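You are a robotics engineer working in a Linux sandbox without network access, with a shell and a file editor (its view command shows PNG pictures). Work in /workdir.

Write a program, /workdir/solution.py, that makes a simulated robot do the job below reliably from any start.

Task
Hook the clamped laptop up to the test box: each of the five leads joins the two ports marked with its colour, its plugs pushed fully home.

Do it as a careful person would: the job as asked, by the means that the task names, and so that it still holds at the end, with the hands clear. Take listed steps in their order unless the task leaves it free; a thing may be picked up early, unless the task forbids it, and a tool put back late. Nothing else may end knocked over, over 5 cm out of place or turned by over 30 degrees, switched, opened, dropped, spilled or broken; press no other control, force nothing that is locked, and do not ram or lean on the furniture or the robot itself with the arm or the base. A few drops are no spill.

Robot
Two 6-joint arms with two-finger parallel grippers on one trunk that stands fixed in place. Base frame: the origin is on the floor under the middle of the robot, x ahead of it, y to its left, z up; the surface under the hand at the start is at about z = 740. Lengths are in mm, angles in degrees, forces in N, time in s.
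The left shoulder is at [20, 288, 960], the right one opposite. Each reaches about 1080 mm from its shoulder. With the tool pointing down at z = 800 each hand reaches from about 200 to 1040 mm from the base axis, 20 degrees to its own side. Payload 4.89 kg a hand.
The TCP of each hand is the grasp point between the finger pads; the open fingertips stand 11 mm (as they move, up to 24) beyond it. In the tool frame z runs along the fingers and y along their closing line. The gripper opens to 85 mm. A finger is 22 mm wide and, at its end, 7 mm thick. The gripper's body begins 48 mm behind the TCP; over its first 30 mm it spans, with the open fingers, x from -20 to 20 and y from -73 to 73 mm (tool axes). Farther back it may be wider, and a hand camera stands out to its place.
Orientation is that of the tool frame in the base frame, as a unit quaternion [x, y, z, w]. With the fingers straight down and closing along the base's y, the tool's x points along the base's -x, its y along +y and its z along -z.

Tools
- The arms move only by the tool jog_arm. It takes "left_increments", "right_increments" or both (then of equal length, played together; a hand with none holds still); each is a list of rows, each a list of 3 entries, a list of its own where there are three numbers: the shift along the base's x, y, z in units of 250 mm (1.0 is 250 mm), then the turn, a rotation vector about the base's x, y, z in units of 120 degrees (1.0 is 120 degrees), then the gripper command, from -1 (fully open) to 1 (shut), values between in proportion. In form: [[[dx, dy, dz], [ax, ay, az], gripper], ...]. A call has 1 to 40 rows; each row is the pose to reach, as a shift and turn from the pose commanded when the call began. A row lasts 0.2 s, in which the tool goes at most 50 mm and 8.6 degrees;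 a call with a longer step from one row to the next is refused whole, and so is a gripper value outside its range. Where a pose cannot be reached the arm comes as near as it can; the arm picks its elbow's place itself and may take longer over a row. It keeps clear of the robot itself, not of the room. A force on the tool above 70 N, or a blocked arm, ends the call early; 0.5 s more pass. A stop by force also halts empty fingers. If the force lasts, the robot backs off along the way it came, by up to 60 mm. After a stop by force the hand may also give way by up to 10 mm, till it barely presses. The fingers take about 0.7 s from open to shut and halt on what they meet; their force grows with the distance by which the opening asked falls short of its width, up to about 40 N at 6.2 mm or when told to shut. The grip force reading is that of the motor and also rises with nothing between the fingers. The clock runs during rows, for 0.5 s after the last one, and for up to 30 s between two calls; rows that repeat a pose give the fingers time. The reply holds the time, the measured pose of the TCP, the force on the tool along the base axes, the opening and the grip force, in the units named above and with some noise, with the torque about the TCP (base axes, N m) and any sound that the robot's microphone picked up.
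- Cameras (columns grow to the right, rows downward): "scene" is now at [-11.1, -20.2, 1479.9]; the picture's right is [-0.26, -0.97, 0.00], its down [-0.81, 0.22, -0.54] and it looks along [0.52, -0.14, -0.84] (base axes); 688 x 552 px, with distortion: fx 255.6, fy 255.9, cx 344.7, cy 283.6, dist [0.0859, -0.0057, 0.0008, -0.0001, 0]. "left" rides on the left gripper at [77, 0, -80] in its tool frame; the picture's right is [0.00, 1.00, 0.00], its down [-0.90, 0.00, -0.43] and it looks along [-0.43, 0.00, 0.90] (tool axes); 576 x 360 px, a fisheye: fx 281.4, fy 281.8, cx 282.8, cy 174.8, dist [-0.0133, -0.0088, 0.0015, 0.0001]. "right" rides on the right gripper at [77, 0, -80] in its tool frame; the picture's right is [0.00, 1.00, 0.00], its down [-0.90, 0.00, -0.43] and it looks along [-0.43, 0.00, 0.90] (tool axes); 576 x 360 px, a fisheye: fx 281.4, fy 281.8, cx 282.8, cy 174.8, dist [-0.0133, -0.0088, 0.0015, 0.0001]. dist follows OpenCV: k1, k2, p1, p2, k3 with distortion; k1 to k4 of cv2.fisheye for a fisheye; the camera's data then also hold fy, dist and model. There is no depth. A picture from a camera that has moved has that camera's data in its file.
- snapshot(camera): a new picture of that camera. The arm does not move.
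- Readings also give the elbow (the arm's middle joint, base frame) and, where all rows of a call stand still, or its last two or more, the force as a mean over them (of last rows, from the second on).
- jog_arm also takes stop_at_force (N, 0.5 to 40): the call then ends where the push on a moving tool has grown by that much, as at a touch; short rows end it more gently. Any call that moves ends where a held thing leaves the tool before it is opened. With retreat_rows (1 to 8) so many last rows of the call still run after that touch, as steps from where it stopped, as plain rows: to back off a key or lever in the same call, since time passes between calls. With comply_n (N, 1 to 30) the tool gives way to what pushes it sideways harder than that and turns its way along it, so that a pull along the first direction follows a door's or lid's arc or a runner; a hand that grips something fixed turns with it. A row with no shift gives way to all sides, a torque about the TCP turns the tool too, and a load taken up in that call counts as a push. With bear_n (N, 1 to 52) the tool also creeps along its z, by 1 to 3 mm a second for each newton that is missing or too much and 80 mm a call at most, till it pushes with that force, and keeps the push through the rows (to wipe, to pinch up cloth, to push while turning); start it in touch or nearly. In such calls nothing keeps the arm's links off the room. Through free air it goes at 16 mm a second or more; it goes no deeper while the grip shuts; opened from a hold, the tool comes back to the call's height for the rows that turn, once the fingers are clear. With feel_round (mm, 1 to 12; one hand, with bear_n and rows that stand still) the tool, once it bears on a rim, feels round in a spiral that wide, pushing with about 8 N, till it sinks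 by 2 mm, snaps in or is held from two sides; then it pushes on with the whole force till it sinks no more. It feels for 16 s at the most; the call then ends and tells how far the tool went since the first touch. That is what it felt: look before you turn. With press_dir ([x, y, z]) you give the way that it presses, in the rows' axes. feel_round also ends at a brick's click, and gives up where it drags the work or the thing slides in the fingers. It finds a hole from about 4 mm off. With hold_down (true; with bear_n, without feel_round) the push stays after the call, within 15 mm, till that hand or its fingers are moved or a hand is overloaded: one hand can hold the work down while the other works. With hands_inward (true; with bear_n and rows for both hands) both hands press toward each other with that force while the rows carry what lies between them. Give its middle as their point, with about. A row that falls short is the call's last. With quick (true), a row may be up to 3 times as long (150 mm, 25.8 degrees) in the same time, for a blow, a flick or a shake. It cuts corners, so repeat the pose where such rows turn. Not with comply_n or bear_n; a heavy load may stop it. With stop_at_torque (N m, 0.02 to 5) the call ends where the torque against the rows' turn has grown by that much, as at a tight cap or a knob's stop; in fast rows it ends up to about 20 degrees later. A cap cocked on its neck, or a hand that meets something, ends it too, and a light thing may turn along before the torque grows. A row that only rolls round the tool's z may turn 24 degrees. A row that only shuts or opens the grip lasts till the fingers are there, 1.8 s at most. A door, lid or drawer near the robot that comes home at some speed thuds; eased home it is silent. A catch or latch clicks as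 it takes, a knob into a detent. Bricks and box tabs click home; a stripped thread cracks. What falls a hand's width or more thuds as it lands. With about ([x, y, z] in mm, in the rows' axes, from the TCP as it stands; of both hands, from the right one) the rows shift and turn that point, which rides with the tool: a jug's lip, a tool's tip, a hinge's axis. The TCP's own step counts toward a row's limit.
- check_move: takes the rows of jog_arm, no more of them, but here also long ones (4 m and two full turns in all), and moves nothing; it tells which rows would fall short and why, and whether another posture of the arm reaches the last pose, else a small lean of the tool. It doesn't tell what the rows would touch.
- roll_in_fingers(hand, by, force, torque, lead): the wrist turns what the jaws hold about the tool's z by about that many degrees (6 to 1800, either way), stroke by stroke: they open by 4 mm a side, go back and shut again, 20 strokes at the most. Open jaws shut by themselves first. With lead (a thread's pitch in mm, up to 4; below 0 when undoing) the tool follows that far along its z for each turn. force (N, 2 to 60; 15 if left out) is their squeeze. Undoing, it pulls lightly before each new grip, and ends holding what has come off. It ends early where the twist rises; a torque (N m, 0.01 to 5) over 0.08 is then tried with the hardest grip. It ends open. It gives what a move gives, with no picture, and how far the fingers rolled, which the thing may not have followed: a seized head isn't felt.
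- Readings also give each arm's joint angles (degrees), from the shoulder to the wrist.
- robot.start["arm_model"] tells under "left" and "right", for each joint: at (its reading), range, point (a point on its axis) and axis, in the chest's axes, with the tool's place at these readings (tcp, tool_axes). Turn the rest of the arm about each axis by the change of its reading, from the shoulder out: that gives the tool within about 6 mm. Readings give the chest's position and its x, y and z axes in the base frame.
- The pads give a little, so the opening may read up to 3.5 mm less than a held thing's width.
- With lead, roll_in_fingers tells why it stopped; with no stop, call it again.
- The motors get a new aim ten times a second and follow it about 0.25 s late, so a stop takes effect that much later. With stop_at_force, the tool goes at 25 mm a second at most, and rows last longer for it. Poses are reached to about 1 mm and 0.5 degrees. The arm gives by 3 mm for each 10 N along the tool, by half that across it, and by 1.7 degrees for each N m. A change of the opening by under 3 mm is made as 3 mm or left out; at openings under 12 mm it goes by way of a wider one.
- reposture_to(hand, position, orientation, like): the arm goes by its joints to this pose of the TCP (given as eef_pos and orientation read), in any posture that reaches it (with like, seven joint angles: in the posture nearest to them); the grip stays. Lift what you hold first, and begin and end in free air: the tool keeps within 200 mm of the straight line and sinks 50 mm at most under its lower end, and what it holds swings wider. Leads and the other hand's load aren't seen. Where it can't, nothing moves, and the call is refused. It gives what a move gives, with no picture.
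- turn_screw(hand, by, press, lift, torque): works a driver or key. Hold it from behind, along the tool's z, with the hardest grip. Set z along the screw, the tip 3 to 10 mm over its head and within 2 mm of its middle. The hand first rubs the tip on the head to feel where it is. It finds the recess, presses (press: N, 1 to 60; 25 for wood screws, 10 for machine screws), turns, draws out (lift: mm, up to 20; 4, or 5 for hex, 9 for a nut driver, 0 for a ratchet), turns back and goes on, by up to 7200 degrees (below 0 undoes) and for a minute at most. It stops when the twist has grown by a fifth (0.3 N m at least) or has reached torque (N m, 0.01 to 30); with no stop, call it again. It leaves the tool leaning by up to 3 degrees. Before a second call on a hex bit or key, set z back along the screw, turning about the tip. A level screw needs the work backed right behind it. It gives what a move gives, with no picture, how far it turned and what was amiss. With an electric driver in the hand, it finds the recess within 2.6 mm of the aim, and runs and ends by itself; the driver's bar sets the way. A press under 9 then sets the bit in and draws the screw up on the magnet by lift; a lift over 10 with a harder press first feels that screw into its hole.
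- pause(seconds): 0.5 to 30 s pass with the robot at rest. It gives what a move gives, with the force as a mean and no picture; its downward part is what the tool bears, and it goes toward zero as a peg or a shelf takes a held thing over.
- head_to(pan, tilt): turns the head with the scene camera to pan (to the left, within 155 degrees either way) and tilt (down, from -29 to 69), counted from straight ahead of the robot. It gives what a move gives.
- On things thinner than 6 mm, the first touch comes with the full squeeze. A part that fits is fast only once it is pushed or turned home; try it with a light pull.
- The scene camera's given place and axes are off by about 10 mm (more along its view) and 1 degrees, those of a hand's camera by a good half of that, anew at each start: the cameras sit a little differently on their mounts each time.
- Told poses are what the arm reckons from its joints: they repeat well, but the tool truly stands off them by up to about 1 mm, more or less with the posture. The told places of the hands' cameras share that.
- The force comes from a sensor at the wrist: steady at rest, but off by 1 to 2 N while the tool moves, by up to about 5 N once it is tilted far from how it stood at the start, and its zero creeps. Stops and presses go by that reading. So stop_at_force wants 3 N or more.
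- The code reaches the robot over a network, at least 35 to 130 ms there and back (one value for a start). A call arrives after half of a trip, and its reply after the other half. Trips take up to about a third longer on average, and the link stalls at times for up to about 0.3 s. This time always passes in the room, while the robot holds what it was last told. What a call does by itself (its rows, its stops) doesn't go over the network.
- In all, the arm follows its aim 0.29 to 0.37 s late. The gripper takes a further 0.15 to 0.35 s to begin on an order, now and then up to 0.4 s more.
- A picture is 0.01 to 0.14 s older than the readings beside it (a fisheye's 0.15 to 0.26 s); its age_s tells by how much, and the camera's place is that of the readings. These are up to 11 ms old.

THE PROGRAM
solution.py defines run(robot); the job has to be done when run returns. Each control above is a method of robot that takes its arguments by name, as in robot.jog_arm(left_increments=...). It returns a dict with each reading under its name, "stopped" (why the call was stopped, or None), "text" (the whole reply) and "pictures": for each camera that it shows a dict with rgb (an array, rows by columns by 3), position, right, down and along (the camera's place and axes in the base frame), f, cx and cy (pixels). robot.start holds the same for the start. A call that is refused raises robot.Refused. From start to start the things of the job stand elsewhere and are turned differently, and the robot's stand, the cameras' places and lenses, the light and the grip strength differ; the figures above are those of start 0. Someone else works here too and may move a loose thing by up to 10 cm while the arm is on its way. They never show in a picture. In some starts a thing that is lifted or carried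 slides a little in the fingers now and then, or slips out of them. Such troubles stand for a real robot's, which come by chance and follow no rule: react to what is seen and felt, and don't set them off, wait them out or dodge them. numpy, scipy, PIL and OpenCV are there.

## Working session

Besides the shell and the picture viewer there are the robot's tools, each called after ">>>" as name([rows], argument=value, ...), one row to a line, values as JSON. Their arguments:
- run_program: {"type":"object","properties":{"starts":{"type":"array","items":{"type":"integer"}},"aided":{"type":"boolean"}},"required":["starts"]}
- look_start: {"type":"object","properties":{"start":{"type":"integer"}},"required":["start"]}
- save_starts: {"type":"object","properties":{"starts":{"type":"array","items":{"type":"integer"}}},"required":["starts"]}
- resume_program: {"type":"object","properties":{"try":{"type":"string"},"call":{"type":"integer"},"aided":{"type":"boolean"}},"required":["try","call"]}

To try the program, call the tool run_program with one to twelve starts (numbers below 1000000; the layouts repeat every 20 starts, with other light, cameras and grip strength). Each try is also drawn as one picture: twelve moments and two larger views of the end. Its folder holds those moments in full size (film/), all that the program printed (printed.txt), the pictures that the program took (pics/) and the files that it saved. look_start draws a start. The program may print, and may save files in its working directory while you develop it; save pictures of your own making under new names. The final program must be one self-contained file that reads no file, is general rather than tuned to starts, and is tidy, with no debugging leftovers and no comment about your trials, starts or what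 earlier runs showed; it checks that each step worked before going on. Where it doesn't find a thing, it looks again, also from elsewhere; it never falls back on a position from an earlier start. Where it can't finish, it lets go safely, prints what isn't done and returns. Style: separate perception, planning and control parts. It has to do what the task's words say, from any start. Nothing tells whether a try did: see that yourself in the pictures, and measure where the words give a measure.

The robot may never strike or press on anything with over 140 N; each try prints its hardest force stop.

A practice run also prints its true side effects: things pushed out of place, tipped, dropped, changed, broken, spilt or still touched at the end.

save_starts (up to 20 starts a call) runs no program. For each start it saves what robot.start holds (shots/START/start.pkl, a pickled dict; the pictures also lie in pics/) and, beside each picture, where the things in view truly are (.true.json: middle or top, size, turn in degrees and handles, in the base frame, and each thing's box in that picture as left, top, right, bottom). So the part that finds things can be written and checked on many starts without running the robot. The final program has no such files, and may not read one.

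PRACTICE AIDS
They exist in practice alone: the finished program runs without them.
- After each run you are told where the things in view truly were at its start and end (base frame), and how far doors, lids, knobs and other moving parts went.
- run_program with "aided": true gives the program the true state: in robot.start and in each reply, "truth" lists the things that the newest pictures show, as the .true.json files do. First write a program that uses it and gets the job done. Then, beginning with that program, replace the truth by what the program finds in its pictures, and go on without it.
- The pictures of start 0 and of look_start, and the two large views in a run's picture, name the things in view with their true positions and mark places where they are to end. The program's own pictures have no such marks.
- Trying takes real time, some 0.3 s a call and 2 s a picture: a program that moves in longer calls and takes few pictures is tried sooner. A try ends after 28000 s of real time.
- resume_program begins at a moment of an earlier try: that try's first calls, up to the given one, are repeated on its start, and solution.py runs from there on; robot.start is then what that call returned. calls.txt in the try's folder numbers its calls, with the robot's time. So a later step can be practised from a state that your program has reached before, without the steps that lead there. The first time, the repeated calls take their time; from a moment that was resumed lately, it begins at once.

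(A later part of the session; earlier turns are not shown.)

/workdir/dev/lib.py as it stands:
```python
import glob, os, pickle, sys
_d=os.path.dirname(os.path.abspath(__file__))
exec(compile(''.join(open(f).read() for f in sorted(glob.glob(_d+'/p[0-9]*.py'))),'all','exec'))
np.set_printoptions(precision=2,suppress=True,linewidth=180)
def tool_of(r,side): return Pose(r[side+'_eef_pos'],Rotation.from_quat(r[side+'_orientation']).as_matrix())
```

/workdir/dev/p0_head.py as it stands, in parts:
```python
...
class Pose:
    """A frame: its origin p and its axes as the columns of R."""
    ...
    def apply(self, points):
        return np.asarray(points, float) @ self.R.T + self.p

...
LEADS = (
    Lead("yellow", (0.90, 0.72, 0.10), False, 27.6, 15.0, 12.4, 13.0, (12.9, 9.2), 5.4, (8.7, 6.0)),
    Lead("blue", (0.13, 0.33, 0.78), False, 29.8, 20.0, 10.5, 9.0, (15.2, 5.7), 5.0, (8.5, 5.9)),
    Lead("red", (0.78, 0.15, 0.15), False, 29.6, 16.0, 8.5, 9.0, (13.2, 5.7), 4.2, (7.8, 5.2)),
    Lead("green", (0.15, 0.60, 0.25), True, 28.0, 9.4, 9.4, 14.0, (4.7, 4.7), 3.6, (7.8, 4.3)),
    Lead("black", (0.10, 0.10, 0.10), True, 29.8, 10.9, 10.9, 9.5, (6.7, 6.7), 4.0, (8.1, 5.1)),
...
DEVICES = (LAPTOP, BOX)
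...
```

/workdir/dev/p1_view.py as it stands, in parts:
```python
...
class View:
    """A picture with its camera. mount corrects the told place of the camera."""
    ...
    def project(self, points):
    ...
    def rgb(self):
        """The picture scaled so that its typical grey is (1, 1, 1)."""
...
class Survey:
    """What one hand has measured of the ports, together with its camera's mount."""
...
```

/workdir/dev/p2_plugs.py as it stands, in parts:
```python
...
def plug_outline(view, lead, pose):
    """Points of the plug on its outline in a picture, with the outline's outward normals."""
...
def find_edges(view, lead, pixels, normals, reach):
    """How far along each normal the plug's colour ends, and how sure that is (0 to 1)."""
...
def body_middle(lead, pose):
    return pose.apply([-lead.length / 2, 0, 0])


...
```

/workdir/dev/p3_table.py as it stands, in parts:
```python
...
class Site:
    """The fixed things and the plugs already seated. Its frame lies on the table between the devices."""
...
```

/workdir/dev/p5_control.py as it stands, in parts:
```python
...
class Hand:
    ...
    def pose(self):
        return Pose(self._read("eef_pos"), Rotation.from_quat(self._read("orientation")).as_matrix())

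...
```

```bash
cd /workdir; cut -c1-230 runs/009_start0/printed.txt | head -230
```

```text
#4 survey_ports right .
#20 survey_ports left .
left mount [3.34, -2.44, 5.92, -0.27, 0.18, -0.73] ['[554.3  75.7 781.8][0.1 0.  0. ]', '[ 554.4 -219.3  781.9][0. 0. 0.]'] err 0.08 [['black', 'yellow', 'blue', 'red', 'green'], ['yellow', 'black', 'red', 'green', 'blue']] edge 3
right mount [0.79, -1.93, 1.99, -0.71, -0.0, -0.48] ['[554.4  75.8 781.7][0.3 0.  0. ]', '[ 554.5 -219.2  781.9][0.2 0.  0. ]'] err 0.08 [['black', 'yellow', 'blue', 'red', 'green'], ['yellow', 'black', 'red', 'green', 'blue']] ed
#37 choose 
   ranks v16 yellow(466,-38,-99)=91 green(431,-67,-66)=94 blue(431,-234,119)=94 yellow(514,-46,-98)=97 green(387,-87,-66)=98 black(311,-217,116)=106 red(281,-125,-106)=109 black(269,-239,116)=110 red(234,-114,-103)=114
   choose  -> Move(yellow [466.3 -37.9 746. ][-98.6   0.1   1.5] box 90.51)
   hand_for  -> left
#40 take left yellow [466.3 -37.9 746. ][-98.6   0.1   1.5]
   examine  -> [v17, [466.7 -38.3 746. ][-99.2  -0.4  -0.5]]
   plug [466.7 -38.3 746. ][-99.2  -0.4  -0.5] clutter 150 Grasp([470.2 -16.5 765.3][ 80.8  20.  180. ] 29.00 1.71)
      #43 to [470.2 -16.5 810.3] at [470.  -16.4 810.4] F [ 0.3 -1.5 -0.2] M [0.23, 0.05, -0.01] op 45.2 0.0 
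   plug [466.6 -38.4 746.3][-99.2  -0.7  -0.5] clutter 149 Grasp([470.1 -16.7 765.3][ 80.8  20.  180. ] 29.00 1.71)
      #45 to [470.1 -16.7 781.3] at [470.2 -16.4 781. ] F [ 0.1 -1.6  0.5] M [0.24, 0.0, 0.0] op 29.3 0.1 
      #46 to [470.1 -16.7 762.8] at [470.2 -16.6 765.7] F [ 0.1 -1.6  0.6] M [0.21, 0.05, 0.0] op 29.3 0.0 STOP
      #47 to [470.1 -16.7 766.9] at [470.3 -16.7 766.6] F [ 0.1 -1.1  0.3] M [0.15, 0.02, 0.0] op 29.3 0.0 
      #48 to [470.1 -16.7 766.9] at [470.3 -16.7 766.6] F [ 0.2 -1.3  0.4] M [0.12, -0.04, 0.02] op 14.8 39.6 
   take  -> [-13.9  -0.   26.6][180. -19. 180.]
#48 bring left yellow box [-13.9  -0.   26.6][180. -19. 180.]
   find_held v19 yellow -> Fit([ 531.2 -139.4  780.4][-0.2 -4.1 -0.1] 0.95)
   port_correction v19 -> [[0.5 0.2] [0.4 0.2]]
   bring  -> [-17.2   0.4  29.1][ 179.8  -14.9 -179.8]
#51 plug_in left yellow box [-17.2   0.4  29.1][ 179.8  -14.9 -179.8]
      #52 to [ 514.3 -139.6  805.5] at [ 514.  -139.8  805.7] F [-1.7  0.4 -0.4] M [-0.04, -0.24, -0.03] op 14.8 39.7 
      #53 to [ 520.8 -139.6  805.5] at [ 521.  -139.6  805.1] F [-1.7  0.4  0.1] M [-0.02, -0.21, -0.03] op 14.8 40.2 
      #54 to [ 523.8 -139.6  805.5] at [ 524.  -139.5  805. ] F [-3.  -0.2 -2.6] M [-0.03, -0.17, -0.05] op 14.8 39.8 
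      #55 to [ 526.8 -139.6  805.5] at [ 525.4 -139.7  804.6] F [-7.1  0.7 -2.8] M [0.02, -0.06, -0.02] op 14.8 39.6 
      #56 to [ 529.8 -139.6  805.5] at [ 527.4 -139.3  804.5] F [-8.6  0.9 -3. ] M [0.04, -0.06, -0.01] op 14.8 40.0 
      #57 to [ 532.8 -139.6  805.5] at [ 528.4 -139.8  804.4] F [-14.6   1.6  -1.7] M [-0.01, 0.01, -0.03] op 14.8 40.1 
      #58 to [ 535.8 -139.6  805.5] at [ 529.  -139.8  804.7] F [-20.7   2.9  -0.6] M [-0.05, 0.14, 0.03] op 14.8 39.6 
      #59 to [ 538.8 -139.6  805.5] at [ 530.4 -139.7  804.7] F [-27.3   4.    0.1] M [0.16, 0.14, 0.04] op 14.8 39.9 
      #60 to [ 541.8 -139.6  805.5] at [ 530.7 -139.8  804.7] F [-34.5   5.4   1.1] M [-0.01, 0.19, 0.04] op 14.8 40.2 
      #61 ['heard: snap']
      #61 to [ 544.8 -139.6  805.5] at [ 535.1 -139.8  804. ] F [-32.9   5.9   0.8] M [0.0, 0.19, 0.04] op 14.8 40.1 
      #62 to [ 547.8 -139.6  805.5] at [ 535.2 -139.9  804. ] F [-37.4   6.8   1. ] M [0.08, 0.23, 0.1] op 14.8 39.5 
      #63 to [ 535.  -139.6  805.5] at [ 534.9 -139.7  803.6] F [-4.6  0.6 -3.6] M [-0.03, -0.03, -0.05] op 14.8 39.5 
   push  -> True
      #64 to [ 535.  -139.6  805.5] at [ 534.9 -139.7  803.6] F [-1.8  0.3 -0.3] M [-0.02, -0.2, -0.02] op 23.9 0.0 
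      #65 to [ 531.  -139.6  850.5] at [ 531.9 -139.5  850.1] F [-1.3 -0.  -0.6] M [-0.02, -0.17, -0.03] op 23.9 0.2 
   seated_gap v20 yellow -> -1.07
#66 choose 
   ranks v21 blue(431,-234,119)=94 green(432,-68,-66)=97 green(387,-87,-65)=99 black(311,-217,117)=106 red(281,-125,-106)=109 black(269,-238,115)=110 red(235,-114,-103)=114 yellow(515,-47,-103)=144
   choose  -> Move(blue [ 431.1 -233.8  745.1][118.8  -0.    0.7] box 94.05)
   hand_for  -> right
#70 take right blue [ 431.1 -233.8  745.1][118.8  -0.    0.7]
   examine  -> [v22, [ 429.8 -230.2  744.8][118.6  -0.7   0.5]]
   plug [ 429.8 -230.2  744.8][118.6  -0.7   0.5] clutter 203 Grasp([ 440.5 -249.9  765. ][-61.4  20.  180. ] 34.00 1.71)
      #73 to [ 440.5 -249.9  810. ] at [ 440.  -249.4  810. ] F [ 0.8 -0.5 -0.4] M [0.08, 0.07, 0.03] op 50.5 0.0 
   plug [ 429.7 -230.3  745.4][118.5   0.9  -0.1] clutter 203 Grasp([ 440.2 -249.6  765. ][-61.5  20.  180. ] 34.00 1.71)
      #75 to [ 440.2 -249.6  781. ] at [ 440.5 -249.4  780.7] F [ 0.5 -0.4  0.2] M [0.02, 0.04, 0.02] op 33.8 0.0 
      #76 to [ 440.2 -249.6  762.5] at [ 440.2 -249.8  765.4] F [ 0.6 -0.8  0.8] M [0.09, 0.05, 0.01] op 34.6 0.0 STOP
      #77 to [ 440.2 -249.6  766.6] at [ 440.2 -249.7  766.5] F [ 0.1 -0.4  0.6] M [0.06, 0.0, -0.01] op 34.6 0.0 
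      #78 to [ 440.2 -249.6  766.6] at [ 440.2 -249.6  766.5] F [ 0.2 -0.8  0.7] M [0.07, 0.0, -0.01] op 20.1 39.6 
   take  -> [-13.5  -0.   27.3][180.  -20.9 180. ]
#78 bring right blue box [-13.5  -0.   27.3][180.  -20.9 180. ]
   find_held v24 blue -> Fit([ 531.9 -298.6  781.8][ 1.7 -0.4  0.2] 0.79)
   port_correction v24 -> [[0.4 0.1]]
   bring  -> [-13.8   0.6  27.4][ 178.7  -20.6 -179.4]
#81 plug_in right blue box [-13.8   0.6  27.4][ 178.7  -20.6 -179.4]
      #82 to [ 520.3 -299.4  802.7] at [ 520.3 -299.3  803.1] F [-0.3  0.2 -0.3] M [-0.04, -0.09, 0.05] op 20.1 39.9 
      #83 to [ 526.8 -299.4  802.7] at [ 525.4 -299.1  802.6] F [-5.3  0.2  0.8] M [-0.04, 0.12, 0.03] op 20.1 39.4 
      #84 to [ 529.8 -299.4  802.7] at [ 526.4 -299.1  802.6] F [-9.8  0.2  1.7] M [-0.07, 0.16, 0.0] op 20.1 39.5 
      #85 to [ 532.8 -299.4  802.7] at [ 528.1 -299.   803. ] F [-14.8   0.2   2.5] M [-0.12, 0.19, -0.01] op 20.1 40.1 
      #86 to [ 535.8 -299.4  802.7] at [ 531.7 -298.8  802.9] F [-17.7   0.2   2.9] M [-0.11, 0.13, 0.01] op 20.1 39.6 
      #87 ['heard: snap']
      #87 to [ 538.8 -299.4  802.7] at [ 533.2 -299.   802.8] F [-17.6   1.7   3. ] M [-0.06, 0.18, 0.15] op 20.1 39.8 
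      #88 to [ 541.8 -299.3  802.7] at [ 533.3 -299.   802.9] F [-26.7  -1.6   4.5] M [-0.11, 0.21, 0.26] op 20.1 39.6 
      #89 to [ 533.3 -299.4  802.7] at [ 533.  -299.   802.6] F [-0.3  0.4 -0.5] M [-0.11, 0.06, 0.17] op 20.1 39.4 
   push  -> True
      #90 to [ 533.3 -299.4  802.7] at [ 532.9 -298.9  802.6] F [-0.4  0.6 -0.1] M [-0.06, -0.09, 0.01] op 28.9 0.0 
      #91 to [ 529.3 -299.4  847.7] at [ 529.6 -298.9  848. ] F [-0.2  0.3  0. ] M [-0.06, -0.01, 0.03] op 28.9 0.0 
   seated_gap v25 blue -> -0.20
#92 choose 
   ranks v26 green(431,-68,-66)=97 green(388,-87,-65)=99 black(312,-216,116)=106 red(282,-125,-104)=109 black(270,-239,118)=110 red(236,-114,-103)=114 yellow(516,-46,-102)=144
   choose  -> Move(green [431.3 -67.5 744.5][-66.3  -0.    0. ] laptop 97.34)
   hand_for  -> left
#96 take left green [431.3 -67.5 744.5][-66.3  -0.    0. ]
   examine  -> [v27, [431.8 -67.2 744.4][-65.9  -0.4   0.1]]
   plug [431.8 -67.2 744.4][-65.9  -0.4   0.1] clutter 627 Grasp([422.5 -46.4 765.7][114.1  20.  180. ] 23.40 2.23)
      #99 to [422.5 -46.4 810.7] at [422.3 -46.3 810.9] F [-1.  -1.4 -0.2] M [0.15, -0.12, 0.08] op 39.1 0.0 
   plug [431.9 -67.3 744.6][-66.1  -0.8   2.1] clutter 623 Grasp([422.6 -46.5 765.7][ 113.9   20.  -180. ] 23.40 2.25)
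      #101 to [422.6 -46.5 781.7] at [422.4 -46.3 781.4] F [-0.9 -1.2 -0.2] M [0.18, -0.15, 0.1] op 23.2 0.1 
      #102 to [422.6 -46.5 763.2] at [422.5 -46.5 765.9] F [-1.5 -1.2  1.2] M [0.15, -0.14, 0.09] op 23.2 0.3 STOP
      #103 to [422.6 -46.5 767.1] at [422.4 -46.3 766.8] F [-1.2 -1.   0.4] M [0.13, -0.13, 0.06] op 23.2 0.1 
      #104 to [422.6 -46.5 767.1] at [422.4 -46.3 766.8] F [-1.3 -1.5  0.3] M [0.17, -0.16, 0.08] op 9.5 39.7 
   take  -> [-13.9   0.   28.8][180.  -19.6 180. ]
#104 bring left green laptop [-13.9   0.   28.8][180.  -19.6 180. ]
   find_held v29 green -> Fit([526.7  -0.3 781.7][-0.2 -0.  -0.1] 0.87)
   port_correction v29 -> [[0.2 0.1] [0.2 0.2]]
   bring  -> [-14.2   0.4  28.7][-179.7  -19.6  179.9]
#107 plug_in left green laptop [-14.2   0.4  28.7][-179.7  -19.6  179.9]
      #108 to [514.4  -0.8 804.1] at [514.4  -0.6 804.1] F [-2.3  0.5 -0.1] M [-0.1, -0.33, -0.04] op 9.5 40.0 
      #109 to [520.9  -0.8 804.1] at [520.9  -0.8 804.3] F [-2.8  0.5  0.2] M [-0.02, -0.27, 0.0] op 9.5 39.6 
      #110 to [523.9  -0.8 804.1] at [522.6  -0.7 804.2] F [-6.7  0.6  0.7] M [-0.11, -0.25, -0.03] op 9.5 39.8 
      #111 to [526.9  -0.8 804.1] at [525.2  -0.5 804.2] F [-7.3  0.   0.9] M [-0.06, -0.3, -0.04] op 9.5 40.1 
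      #112 to [529.9  -0.8 804.1] at [526.9  -0.8 804.1] F [-11.9   0.1   1.6] M [-0.1, -0.12, -0.06] op 9.5 39.7 
      #113 to [532.9  -0.8 804.1] at [528.4  -0.9 803.5] F [-15.9   0.9   1.3] M [-0.11, 0.06, -0.04] op 9.5 40.0 
      #114 to [535.9  -0.8 804.1] at [530.9  -0.8 803.4] F [-16.8   1.1   0.8] M [-0.04, 0.03, -0.02] op 9.5 40.0 
      #115 ['heard: snap']
      #115 to [538.9  -0.8 804.1] at [532.8  -0.9 803.7] F [-20.5   1.4   1.4] M [-0.06, 0.05, -0.03] op 9.5 39.5 
      #116 to [541.9  -0.8 804.1] at [533.5  -0.9 803.3] F [-26.9   2.    1.9] M [-0.03, 0.28, -0.03] op 9.5 40.0 
      #117 to [544.9  -0.7 804.1] at [536.3  -0.9 802.4] F [-27.3   1.6   0.4] M [-0.03, 0.24, -0.04] op 9.5 39.3 
      #118 to [547.9  -0.7 804.1] at [537.1  -0.7 802.1] F [-32.1   2.2   1.4] M [0.02, 0.33, -0.08] op 9.5 39.6 
      #119 to [550.9  -0.7 804.1] at [537.2  -0.7 802.2] F [-40.2   3.    2.9] M [-0.06, 0.41, -0.06] op 9.5 39.7 
      #120 to [536.9  -0.8 804.1] at [536.6  -0.6 801.8] F [-4.9 -0.3 -3.5] M [-0.03, -0.09, -0.08] op 9.5 39.8 
   push  -> True
      #121 to [536.9  -0.8 804.1] at [536.6  -0.6 801.9] F [-2.5  0.3  0.1] M [-0.06, -0.31, -0.03] op 17.9 0.0 
      #122 to [532.9  -0.8 849.1] at [533.   -0.3 848.6] F [-2.   0.7  0.1] M [-0.08, -0.24, -0.05] op 17.9 0.1 
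   seated_gap v30 green -> -1.31
#123 choose 
   ranks v31 yellow(541,-53,-62)=56 green(387,-87,-60)=61 black(311,-216,116)=106 red(281,-125,-106)=109 black(268,-238,116)=110 red(234,-114,-103)=114
   choose  -> Move(yellow [540.8 -52.9 746. ][-61.9   0.    0.9] laptop 55.59)
   hand_for  -> left
#126 take left yellow [540.8 -52.9 746. ][-61.9   0.    0.9]
   examine  -> [v32, [540.5 -52.9 745.9][-63.7  -0.4   0.1]]
   plug [540.5 -52.9 745.9][-63.7  -0.4   0.1] clutter 68 Grasp([522.6 -34.6 770.1][109.8  19.  160.9] 22.00 14.72)
      #129 to [522.6 -34.6 815.1] at [522.7 -34.7 814.9] F [-2.4 -0.4  0. ] M [0.03, -0.3, 0.09] op 38.0 0.0 
   plug [540.7 -52.9 746.6][-63.3  -1.    2.6] clutter 68 Grasp([523.  -34.8 770.1][110.3  19.  160.9] 22.00 15.05)
      #131 to [523.  -34.8 786.1] at [522.8 -35.  786.2] F [-2.8 -0.5 -0.3] M [0.03, -0.39, 0.1] op 22.0 0.1 
      #132 to [523.  -34.8 767.6] at [522.8 -35.2 769.4] F [-2.9 -0.2  0.8] M [0.01, -0.31, 0.08] op 22.0 0.0 STOP
      #133 to [523.  -34.8 770.6] at [523.5 -34.3 770.7] F [-2.6  0.1  0. ] M [-0.03, -0.32, 0.04] op 22.0 0.1 
      #134 to [523.  -34.8 770.6] at [523.7 -34.2 772. ] F [-2.6  0.2  2.1] M [0.04, -0.33, 0.06] op 16.0 39.7 
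   take  -> [-13.8  -0.   33.1][180.  -19.2 180. ]
#134 bring left yellow laptop [-13.8  -0.   33.1][180.  -19.2 180. ]
   find_held v34 yellow -> Fit([530.9 114.4 780.8][ 0.   0.1 -0.6] 0.56)
   port_correction v34 -> []
   bring  -> [-16.7  -0.1  35.2][-179.5  -19.5  179.1]
#137 plug_in left yellow laptop [-16.7  -0.1  35.2][-179.5  -19.5  179.1]
      #138 to [510.8 113.2 809.4] at [510.9 113.4 809.7] F [-2.1 -0.1  0. ] M [-0.05, -0.31, -0.01] op 16.0 39.8 
      #139 to [517.3 113.2 809.4] at [517.2 113.1 809.8] F [-3.  -0.   0.1] M [-0.11, -0.23, -0.02] op 16.0 39.8 
      #140 to [520.3 113.2 809.4] at [517.5 113.1 810.1] F [-11.2   0.9   1.5] M [-0.13, -0.09, -0.08] op 16.0 39.6 
      #141 to [523.3 113.2 809.4] at [517.7 113.1 810.2] F [-19.4   1.    3.2] M [-0.07, 0.07, -0.1] op 16.0 40.1 
      #142 to [526.3 113.2 809.4] at [518.  112.9 809.5] F [-28.4   1.2   5.8] M [-0.1, 0.21, -0.15] op 15.6 39.7 
      #143 to [529.3 113.2 809.4] at [518.9 112.5 809.5] F [-33.4  -1.    4.8] M [-0.18, 0.33, -0.26] op 15.6 39.5 
      #144 to [532.3 113.2 809.4] at [520.9 112.  809. ] F [-34.9  -2.6   5.4] M [-0.18, 0.45, -0.29] op 15.6 40.1 
      #145 to [535.3 113.2 809.4] at [524.4 111.8 809.7] F [-34.   -3.9   6. ] M [-0.19, 0.4, -0.29] op 15.2 39.2 
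      #146 to [538.3 113.2 809.4] at [526.8 111.2 809.7] F [-37.4  -3.9   6. ] M [-0.23, 0.48, -0.32] op 15.2 39.6 
      #147 to [541.3 113.2 809.4] at [530.7 111.4 809.1] F [-33.5  -4.1   4.8] M [-0.18, 0.39, -0.25] op 15.2 39.5 
      #148 to [544.3 113.2 809.4] at [534.1 111.1 808.6] F [-32.1  -4.5   3. ] M [-0.19, 0.4, -0.25] op 15.2 40.0 
      #149 to [547.3 113.2 809.4] at [536.9 111.6 808.5] F [-31.9  -3.5   2.3] M [-0.22, 0.35, -0.16] op 15.2 39.1 
      #150 to [550.3 113.2 809.4] at [537.  111.6 808.6] F [-41.5  -2.9   4.1] M [-0.2, 0.54, -0.13] op 15.2 39.2 
      #151 to [553.3 113.2 809.4] at [537.2 111.6 808.8] F [-49.3  -2.3   5.8] M [-0.22, 0.66, -0.1] op 15.2 40.3 
      #152 to [536.4 113.2 809.4] at [536.1 113.3 808.6] F [-3.5 -0.1 -1.8] M [-0.09, -0.18, -0.01] op 15.2 40.1 
   push  -> True
      #153 to [536.4 113.2 809.4] at [536.5 113.1 809.6] F [-2.6  0.6 -0.6] M [-0.12, -0.28, -0.06] op 23.9 0.1 
      #154 to [532.4 113.2 854.4] at [532.5 113.7 854.4] F [-2.   0.5 -0.2] M [-0.06, -0.27, -0.05] op 23.9 0.0 
Setback: the yellow plug did not stay in the laptop
#155 let_go left
#156 choose 
   ranks v36 green(387,-87,-60)=58 black(311,-217,116)=106 red(281,-125,-106)=109 black(269,-239,116)=110 red(235,-114,-103)=114
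   choose  -> Move(green [387.3 -86.8 744.5][-60.4  -0.    0. ] box 58.42)
   hand_for  -> left
#159 take left green [387.3 -86.8 744.5][-60.4  -0.    0. ]
   examine  -> [v37, [388.  -86.5 744.4][-60.5  -0.4   0.1]]
   plug [388.  -86.5 744.4][-60.5  -0.4   0.1] clutter 389 Grasp([376.7 -66.7 765.7][119.5  20.  180. ] 23.40 1.71)
      #162 to [376.7 -66.7 810.7] at [376.5 -66.7 810.8] F [-0.9 -1.1 -0.1] M [0.11, -0.15, 0.08] op 39.1 0.0 
   plug [388.1 -86.6 744.9][-60.6  -1.7   1.2] clutter 388 Grasp([376.9 -66.8 765.7][119.4  20.  180. ] 23.40 1.71)
      #164 to [376.9 -66.8 781.7] at [376.4 -66.8 781.9] F [-1.1 -0.8  0.1] M [0.09, -0.14, 0.06] op 23.2 0.1 
      #165 to [376.9 -66.8 763.2] at [377.4 -66.6 765.8] F [-1.1 -1.2  0.5] M [0.12, -0.15, 0.09] op 23.2 0.1 STOP
      #166 to [376.9 -66.8 767. ] at [376.3 -66.6 767. ] F [-1.3 -0.9 -0.6] M [0.08, -0.16, 0.07] op 23.2 0.0 
      #167 to [376.9 -66.8 767. ] at [376.3 -66.6 767. ] F [-0.9 -0.8 -0.2] M [0.05, -0.07, 0.04] op 9.5 39.5 
   take  -> [-14.1   0.   28.8][180.  -18.6 180. ]
#167 bring left green box [-14.1   0.   28.8][180.  -18.6 180. ]
   find_held v39 green -> Fit([ 526.4 -259.2  782.5][-0.2  0.3 -0.2] 0.81)
   port_correction v39 -> []
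   bring  -> [-14.4   0.1  28.8][-179.8  -19.2  179.9]
#170 plug_in left green box [-14.4   0.1  28.8][-179.8  -19.2  179.9]
      #171 to [ 514.4 -259.4  804.3] at [ 513.7 -259.5  803.9] F [-2.1  0.6  0.1] M [-0.07, -0.28, -0.03] op 9.5 40.3 
      #172 to [ 520.9 -259.4  804.3] at [ 521.  -259.7  804.1] F [-3.1  0.8  0.2] M [-0.05, -0.28, -0.01] op 9.5 39.8 
      #173 to [ 523.9 -259.4  804.3] at [ 523.1 -259.8  804.3] F [-5.1  1.2 -0. ] M [-0.05, -0.16, 0.0] op 9.5 39.2 
      #174 to [ 526.9 -259.4  804.3] at [ 526.  -259.7  804.2] F [-6.   1.7 -0.1] M [-0.08, -0.16, 0.0] op 9.5 40.3 
      #175 to [ 529.9 -259.4  804.3] at [ 527.3 -259.7  804.4] F [-9.3  2.1  0.5] M [-0.08, -0.08, -0.01] op 9.5 39.6 
      #176 to [ 532.9 -259.4  804.3] at [ 529.3 -259.7  804.5] F [-11.6   2.1   0.9] M [-0.08, -0.02, -0.01] op 9.5 39.6 
      #177 ['heard: snap']
      #177 to [ 535.9 -259.4  804.3] at [ 532.4 -259.8  804.6] F [-11.2   2.    0.5] M [-0.06, 0.03, -0.02] op 9.5 39.9 
      #178 to [ 538.9 -259.4  804.3] at [ 532.7 -259.9  804.6] F [-18.    3.7   1.2] M [-0.02, 0.08, 0.0] op 9.5 40.2 
      #179 to [ 541.9 -259.4  804.3] at [ 532.8 -259.8  804.2] F [-25.1   4.9   1.5] M [-0.01, 0.36, 0.0] op 9.5 39.7 
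      #180 to [ 532.8 -259.4  804.3] at [ 532.4 -259.6  803.9] F [-2.6  0.3 -3.1] M [-0.13, -0.12, -0.08] op 9.5 40.4 
   push  -> True
      #181 to [ 532.8 -259.4  804.3] at [ 532.9 -259.7  804.5] F [-1.9  0.1 -0.5] M [-0.02, -0.27, -0.02] op 17.9 0.0 
      #182 to [ 528.8 -259.4  849.3] at [ 528.8 -259.8  849.2] F [-1.8  0.5 -0.2] M [-0.1, -0.19, -0.07] op 17.9 0.0 
   seated_gap v40 green -> -1.44
#183 choose 
   ranks v41 black(311,-217,117)=106 red(281,-125,-106)=109 black(269,-239,116)=110 red(235,-114,-103)=114
   choose  -> Move(black [ 311.2 -217.1  745.3][117.    0.2  -0. ] box 106.03)
   hand_for  -> right
#187 take right black [ 311.2 -217.1  745.3][117.    0.2  -0. ]
   examine  -> [v42, [ 311.5 -215.8  745.1][116.6  -0.8   0.1]]
   plug [ 311.5 -215.8  745.1][116.6  -0.8   0.1] clutter 58 Grasp([ 321.6 -236.   765.6][-63.4  20.  180. ] 24.90 1.71)
      #190 to [ 321.6 -236.   810.6] at [ 320.9 -236.3  810.9] F [ 1.  -1.  -0.5] M [0.15, 0.06, 0.0] op 40.7 0.1 
   plug [ 311.4 -215.8  746.1][116.6  -1.9   2.4] clutter 63 Grasp([ 321.3 -235.7  765.6][-63.4  20.  180. ] 24.90 1.71)
      #192 to [ 321.3 -235.7  781.6] at [ 321.6 -236.   781.6] F [ 0.3 -0.6 -0.5] M [0.06, 0.0, -0.01] op 24.7 0.1 
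      #193 to [ 321.3 -235.7  763.1] at [ 321.5 -236.1  766.2] F [ 0.1 -0.6 -0.2] M [0.1, 0.0, -0.01] op 24.7 0.0 STOP
      #194 to [ 321.3 -235.7  767.4] at [ 321.6 -235.3  767.2] F [ 0.4 -0.3  0. ] M [0.06, 0.03, 0.01] op 24.7 0.0 
      #195 to [ 321.3 -235.7  767.4] at [ 321.6 -235.3  767.2] F [ 0.3 -0.6 -0.2] M [0.13, 0.05, 0.02] op 10.6 39.6 
   take  -> [-13.6   0.   27.3][180.  -17.9 180. ]
#195 bring right black box [-13.6   0.   27.3][180.  -17.9 180. ]
   find_held v44 black -> Fit([ 530.7 -178.9  781.7][0.6 0.1 0. ] 0.23)
Setback: the black plug is not held well
#198 let_go right
#202 choose 
   ranks v45 black(457,-162,53)=91 red(282,-125,-105)=109 black(268,-238,113)=110 red(235,-113,-103)=114
   choose  -> Move(black [ 456.7 -162.   745.3][52.5 -0.1  0. ] box 91.49)
   hand_for  -> right
#205 take right black [ 456.7 -162.   745.3][52.5 -0.1  0. ]
   examine  -> [v46, [ 457.2 -161.6  745.2][50.4 -0.1  0. ]]
   plug [ 457.2 -161.6  745.2][50.4 -0.1  0. ] clutter 585 Grasp([ 442.9 -178.9  765.6][-129.6   20.   180. ] 24.90 1.71)
      #208 to [ 442.9 -178.9  810.6] at [ 442.8 -178.7  811. ] F [ 0.1  0.2 -0.4] M [0.01, -0.03, 0.03] op 41.0 0.1 
   plug [ 457.1 -161.6  745.8][50.6  1.8  5. ] clutter 584 Grasp([ 443.1 -178.7  765.6][-129.4   20.  -180. ] 24.90 1.71)
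      #210 to [ 443.1 -178.7  781.6] at [ 442.8 -178.3  781.6] F [ 0.2 -0.6 -0.4] M [0.07, -0.01, 0.06] op 25.1 0.1 
      #211 to [ 443.1 -178.7  763.1] at [ 443.  -178.5  766.2] F [ 0.4 -0.3 -0.2] M [0.03, 0.03, 0.06] op 24.7 0.1 STOP
      #212 to [ 443.1 -178.7  767.4] at [ 443.  -178.5  767.1] F [-0.2 -0.6 -0.4] M [0.09, -0.06, 0.05] op 25.1 0.1 
      #213 to [ 443.1 -178.7  767.4] at [ 443.  -178.5  767.1] F [-0.3 -0.4 -0.4] M [0.07, -0.08, 0.05] op 10.6 39.5 
   take  -> [-13.4  -0.   27.6][180.  -21.9 180. ]
#213 bring right black box [-13.4  -0.   27.6][180.  -21.9 180. ]
   find_held v48 black -> Fit([ 531.1 -179.1  781.7][ 0.9  0.4 -0.3] 0.23)
Setback: the black plug is not held well
#216 let_go right
#220 choose 
   ranks v49 black(461,-164,47)=91 red(282,-125,-105)=109 black(268,-238,112)=110 red(234,-113,-105)=114
   choose  -> Move(red [ 282.1 -125.   744.1][-104.8   -0.2   -0.9] laptop 108.94)
   hand_for  -> left
#224 take left red [ 282.1 -125.   744.1][-104.8   -0.2   -0.9]
   examine  -> [v50, [ 282.3 -124.   744.1][-105.1    0.    -0.6]]
   plug [ 282.3 -124.   744.1][-105.1    0.    -0.6] clutter 583 Grasp([ 288.2 -102.1  765.3][ 74.9  20.  180. ] 30.00 1.71)
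      #227 to [ 288.2 -102.1  810.3] at [ 287.9 -102.4  810.2] F [ 0.3 -1.7 -0.1] M [0.19, 0.02, 0.0] op 46.4 0.1 
   plug [ 282.4 -124.   744.6][-105.3    1.8   -0.3] clutter 574 Grasp([ 288.3 -102.5  765.3][ 74.7  20.  180. ] 30.00 1.71)
      #229 to [ 288.3 -102.5  781.3] at [ 288.1 -102.5  781.4] F [ 0.3 -1.5  0.5] M [0.18, 0.06, -0.01] op 30.4 0.0 
      #230 to [ 288.3 -102.5  762.8] at [ 288.1 -102.5  765.3] F [ 0.2 -1.6  0.9] M [0.2, 0.03, -0.01] op 30.4 0.1 STOP
      #231 to [ 288.3 -102.5  766.5] at [ 288.2 -102.6  766.5] F [ 0.1 -1.4  0.1] M [0.17, 0.02, -0.01] op 30.4 0.1 
```

View /workdir/runs/009_start0/film.png

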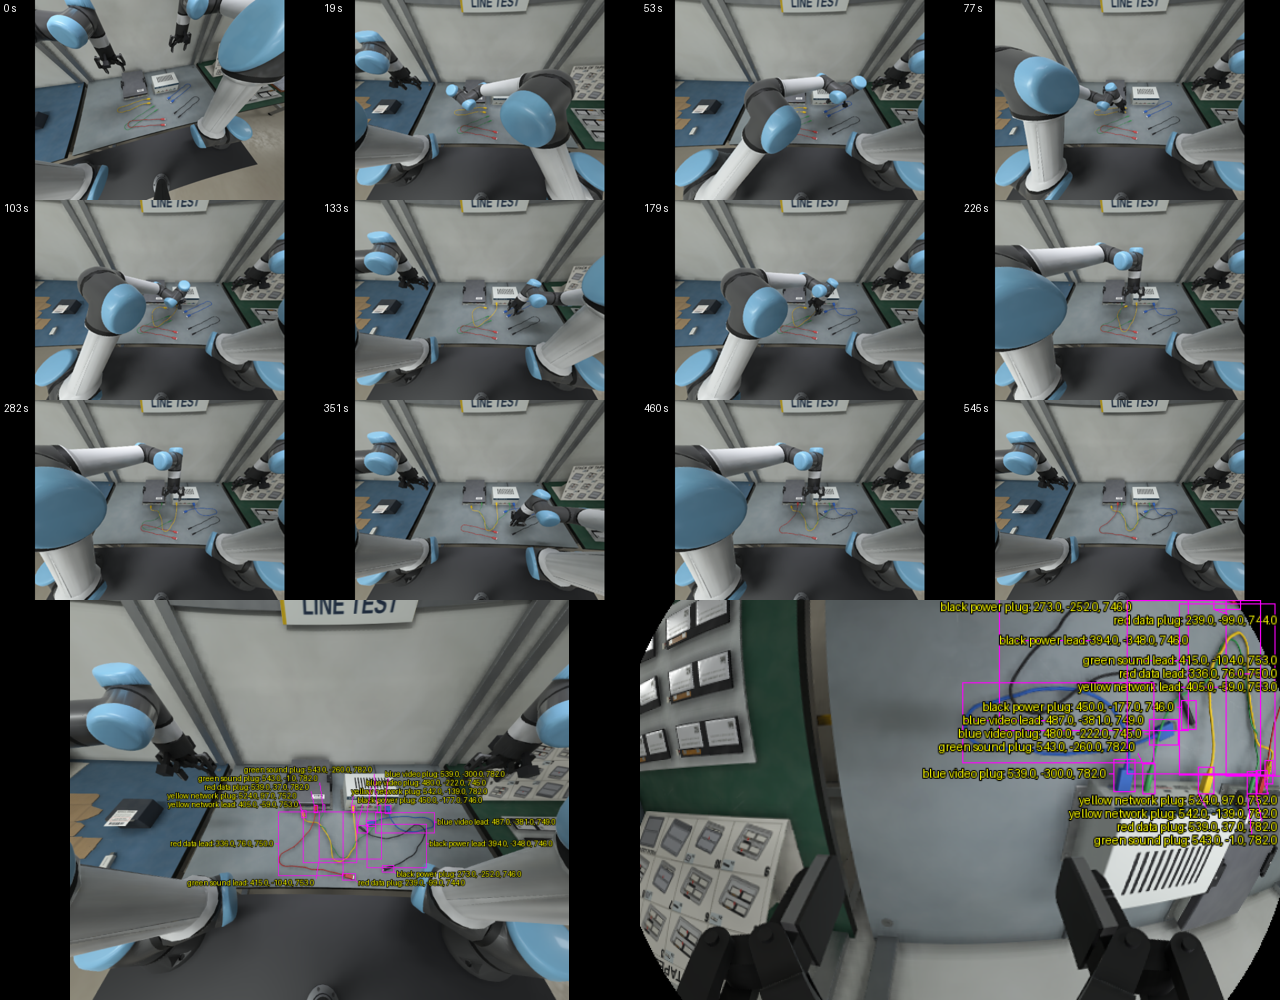

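```bash
cd /workdir; cat >> dev/lib.py <<'E'
DN={x.name:x for x in DEVICES}; LN={x.name:x for x in LEADS}
def rundir(r):
    return r if os.path.isdir(str(r)) else sorted(glob.glob(f'/workdir/runs/{int(r):03d}_*'))[0]
def load(run,n):
    d=pickle.load(open(f'{rundir(run)}/v{n:03d}.pkl','rb')); p=dict(d['pic'])
    p['rgb']=cv2.imdecode(np.frombuffer(p['rgb'],'u1'),1)
    v=View(p,d['mount'],Pose(*d['tool']),d['opening']); v.n=n; v.d=d; v.tag=d['tag']; v.side=d['side']
    sv={}
    for side,(m,fr,mm) in d['surveys'].items():
        s=sv[side]=Survey({DN[k]:Pose(*x) for k,x in fr.items()}); s.mount=m; s.mismatch={DN[k]:x for k,x in mm.items()}
    v.survey=sv[d['side']]
    if d['site']:
        v.site=Site(sv['left'],d['site'][0]); v.site.seated={(DN[a],LN[b]) for a,b in d['site'][1]}
    return v
def nviews(run): return len(glob.glob(rundir(run)+'/v[0-9]*.pkl'))
def fp(x): return f"{x.p}{Rotation.from_matrix(x.R).as_euler('ZYX', degrees=True)}"
def montage(ims,cols,path='/workdir/tmp/a.png'):
    ims=list(ims)
    while len(ims)%cols: ims.append(ims[0]*0)
    cv2.imwrite(path,np.vstack([np.hstack(ims[i:i+cols]) for i in range(0,len(ims),cols)]))
def bgr(v,gain=130): return np.clip(v.rgb[...,::-1]*gain,0,255).astype('u1')
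def label(im,t):
    im=np.ascontiguousarray(im); cv2.putText(im,t,(5,16),0,.5,(0,255,255),1); return im
def draw(view,lead,pose,sc=4,half=50,gain=130):
    pts,n=plug_outline(view,lead,pose); px=view.project(pose.apply(pts)); off,sure=find_edges(view,lead,px,n,2.5)
    c=np.clip(view.project(body_middle(lead,pose)).round().astype(int),0,view.size-1)
    im=np.pad(bgr(view,gain),((half,half),(half,half),(0,0)))[c[1]:c[1]+2*half,c[0]:c[0]+2*half]
    im=cv2.resize(im,None,fx=sc,fy=sc,interpolation=cv2.INTER_CUBIC)
    for p,o,s,nn in zip(px,off,sure,n):
        q=((p-c+half+.5)*sc).astype(int); cv2.circle(im,tuple(q),1,(255,255,255),-1)
        if s>.3: q=((p+o*nn-c+half+.5)*sc).astype(int); cv2.circle(im,tuple(q),1,(255,0,255),-1)
    return np.ascontiguousarray(im[::-1,::-1])
E
sed -i "s#glob.glob(_d+'/p\[0-9\]\*.py')#glob.glob(_d+'/p[0-9]*.py')#" dev/lib.py
cat > tmp/sv.py <<'E'
# sv.py run cols scale [crop] idx...   idx may be run:idx
import sys; sys.path.insert(0,'/workdir/dev')
from lib import *
run,cols,sc=sys.argv[1],int(sys.argv[2]),float(sys.argv[3]); a=sys.argv[4:]
crop=a and a[0]=='crop'
if crop: a=a[1:]
ims=[]
for x in a:
    r,i=(x.split(':') if ':' in x else (run,x)); i=int(i)
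    v=load(r,i if i>=0 else nviews(r)+i); im=bgr(v)[::-1,::-1]
    if crop: im=im[40:220,190:400]
    ims.append(label(cv2.resize(im,None,fx=sc,fy=sc,interpolation=cv2.INTER_CUBIC),f'{r}:{v.n} {v.tag} {v.side}'))
montage(ims,cols)
E
python tmp/sv.py 9 3 1.0 16 21 26 31 36 41 45 57 63; cp tmp/a.png tmp/b.png;  python tmp/sv.py 9 4 2.1 crop 19 20 24 25 29 30 32 33 34 35 39 44
```

```text
(no output)
```

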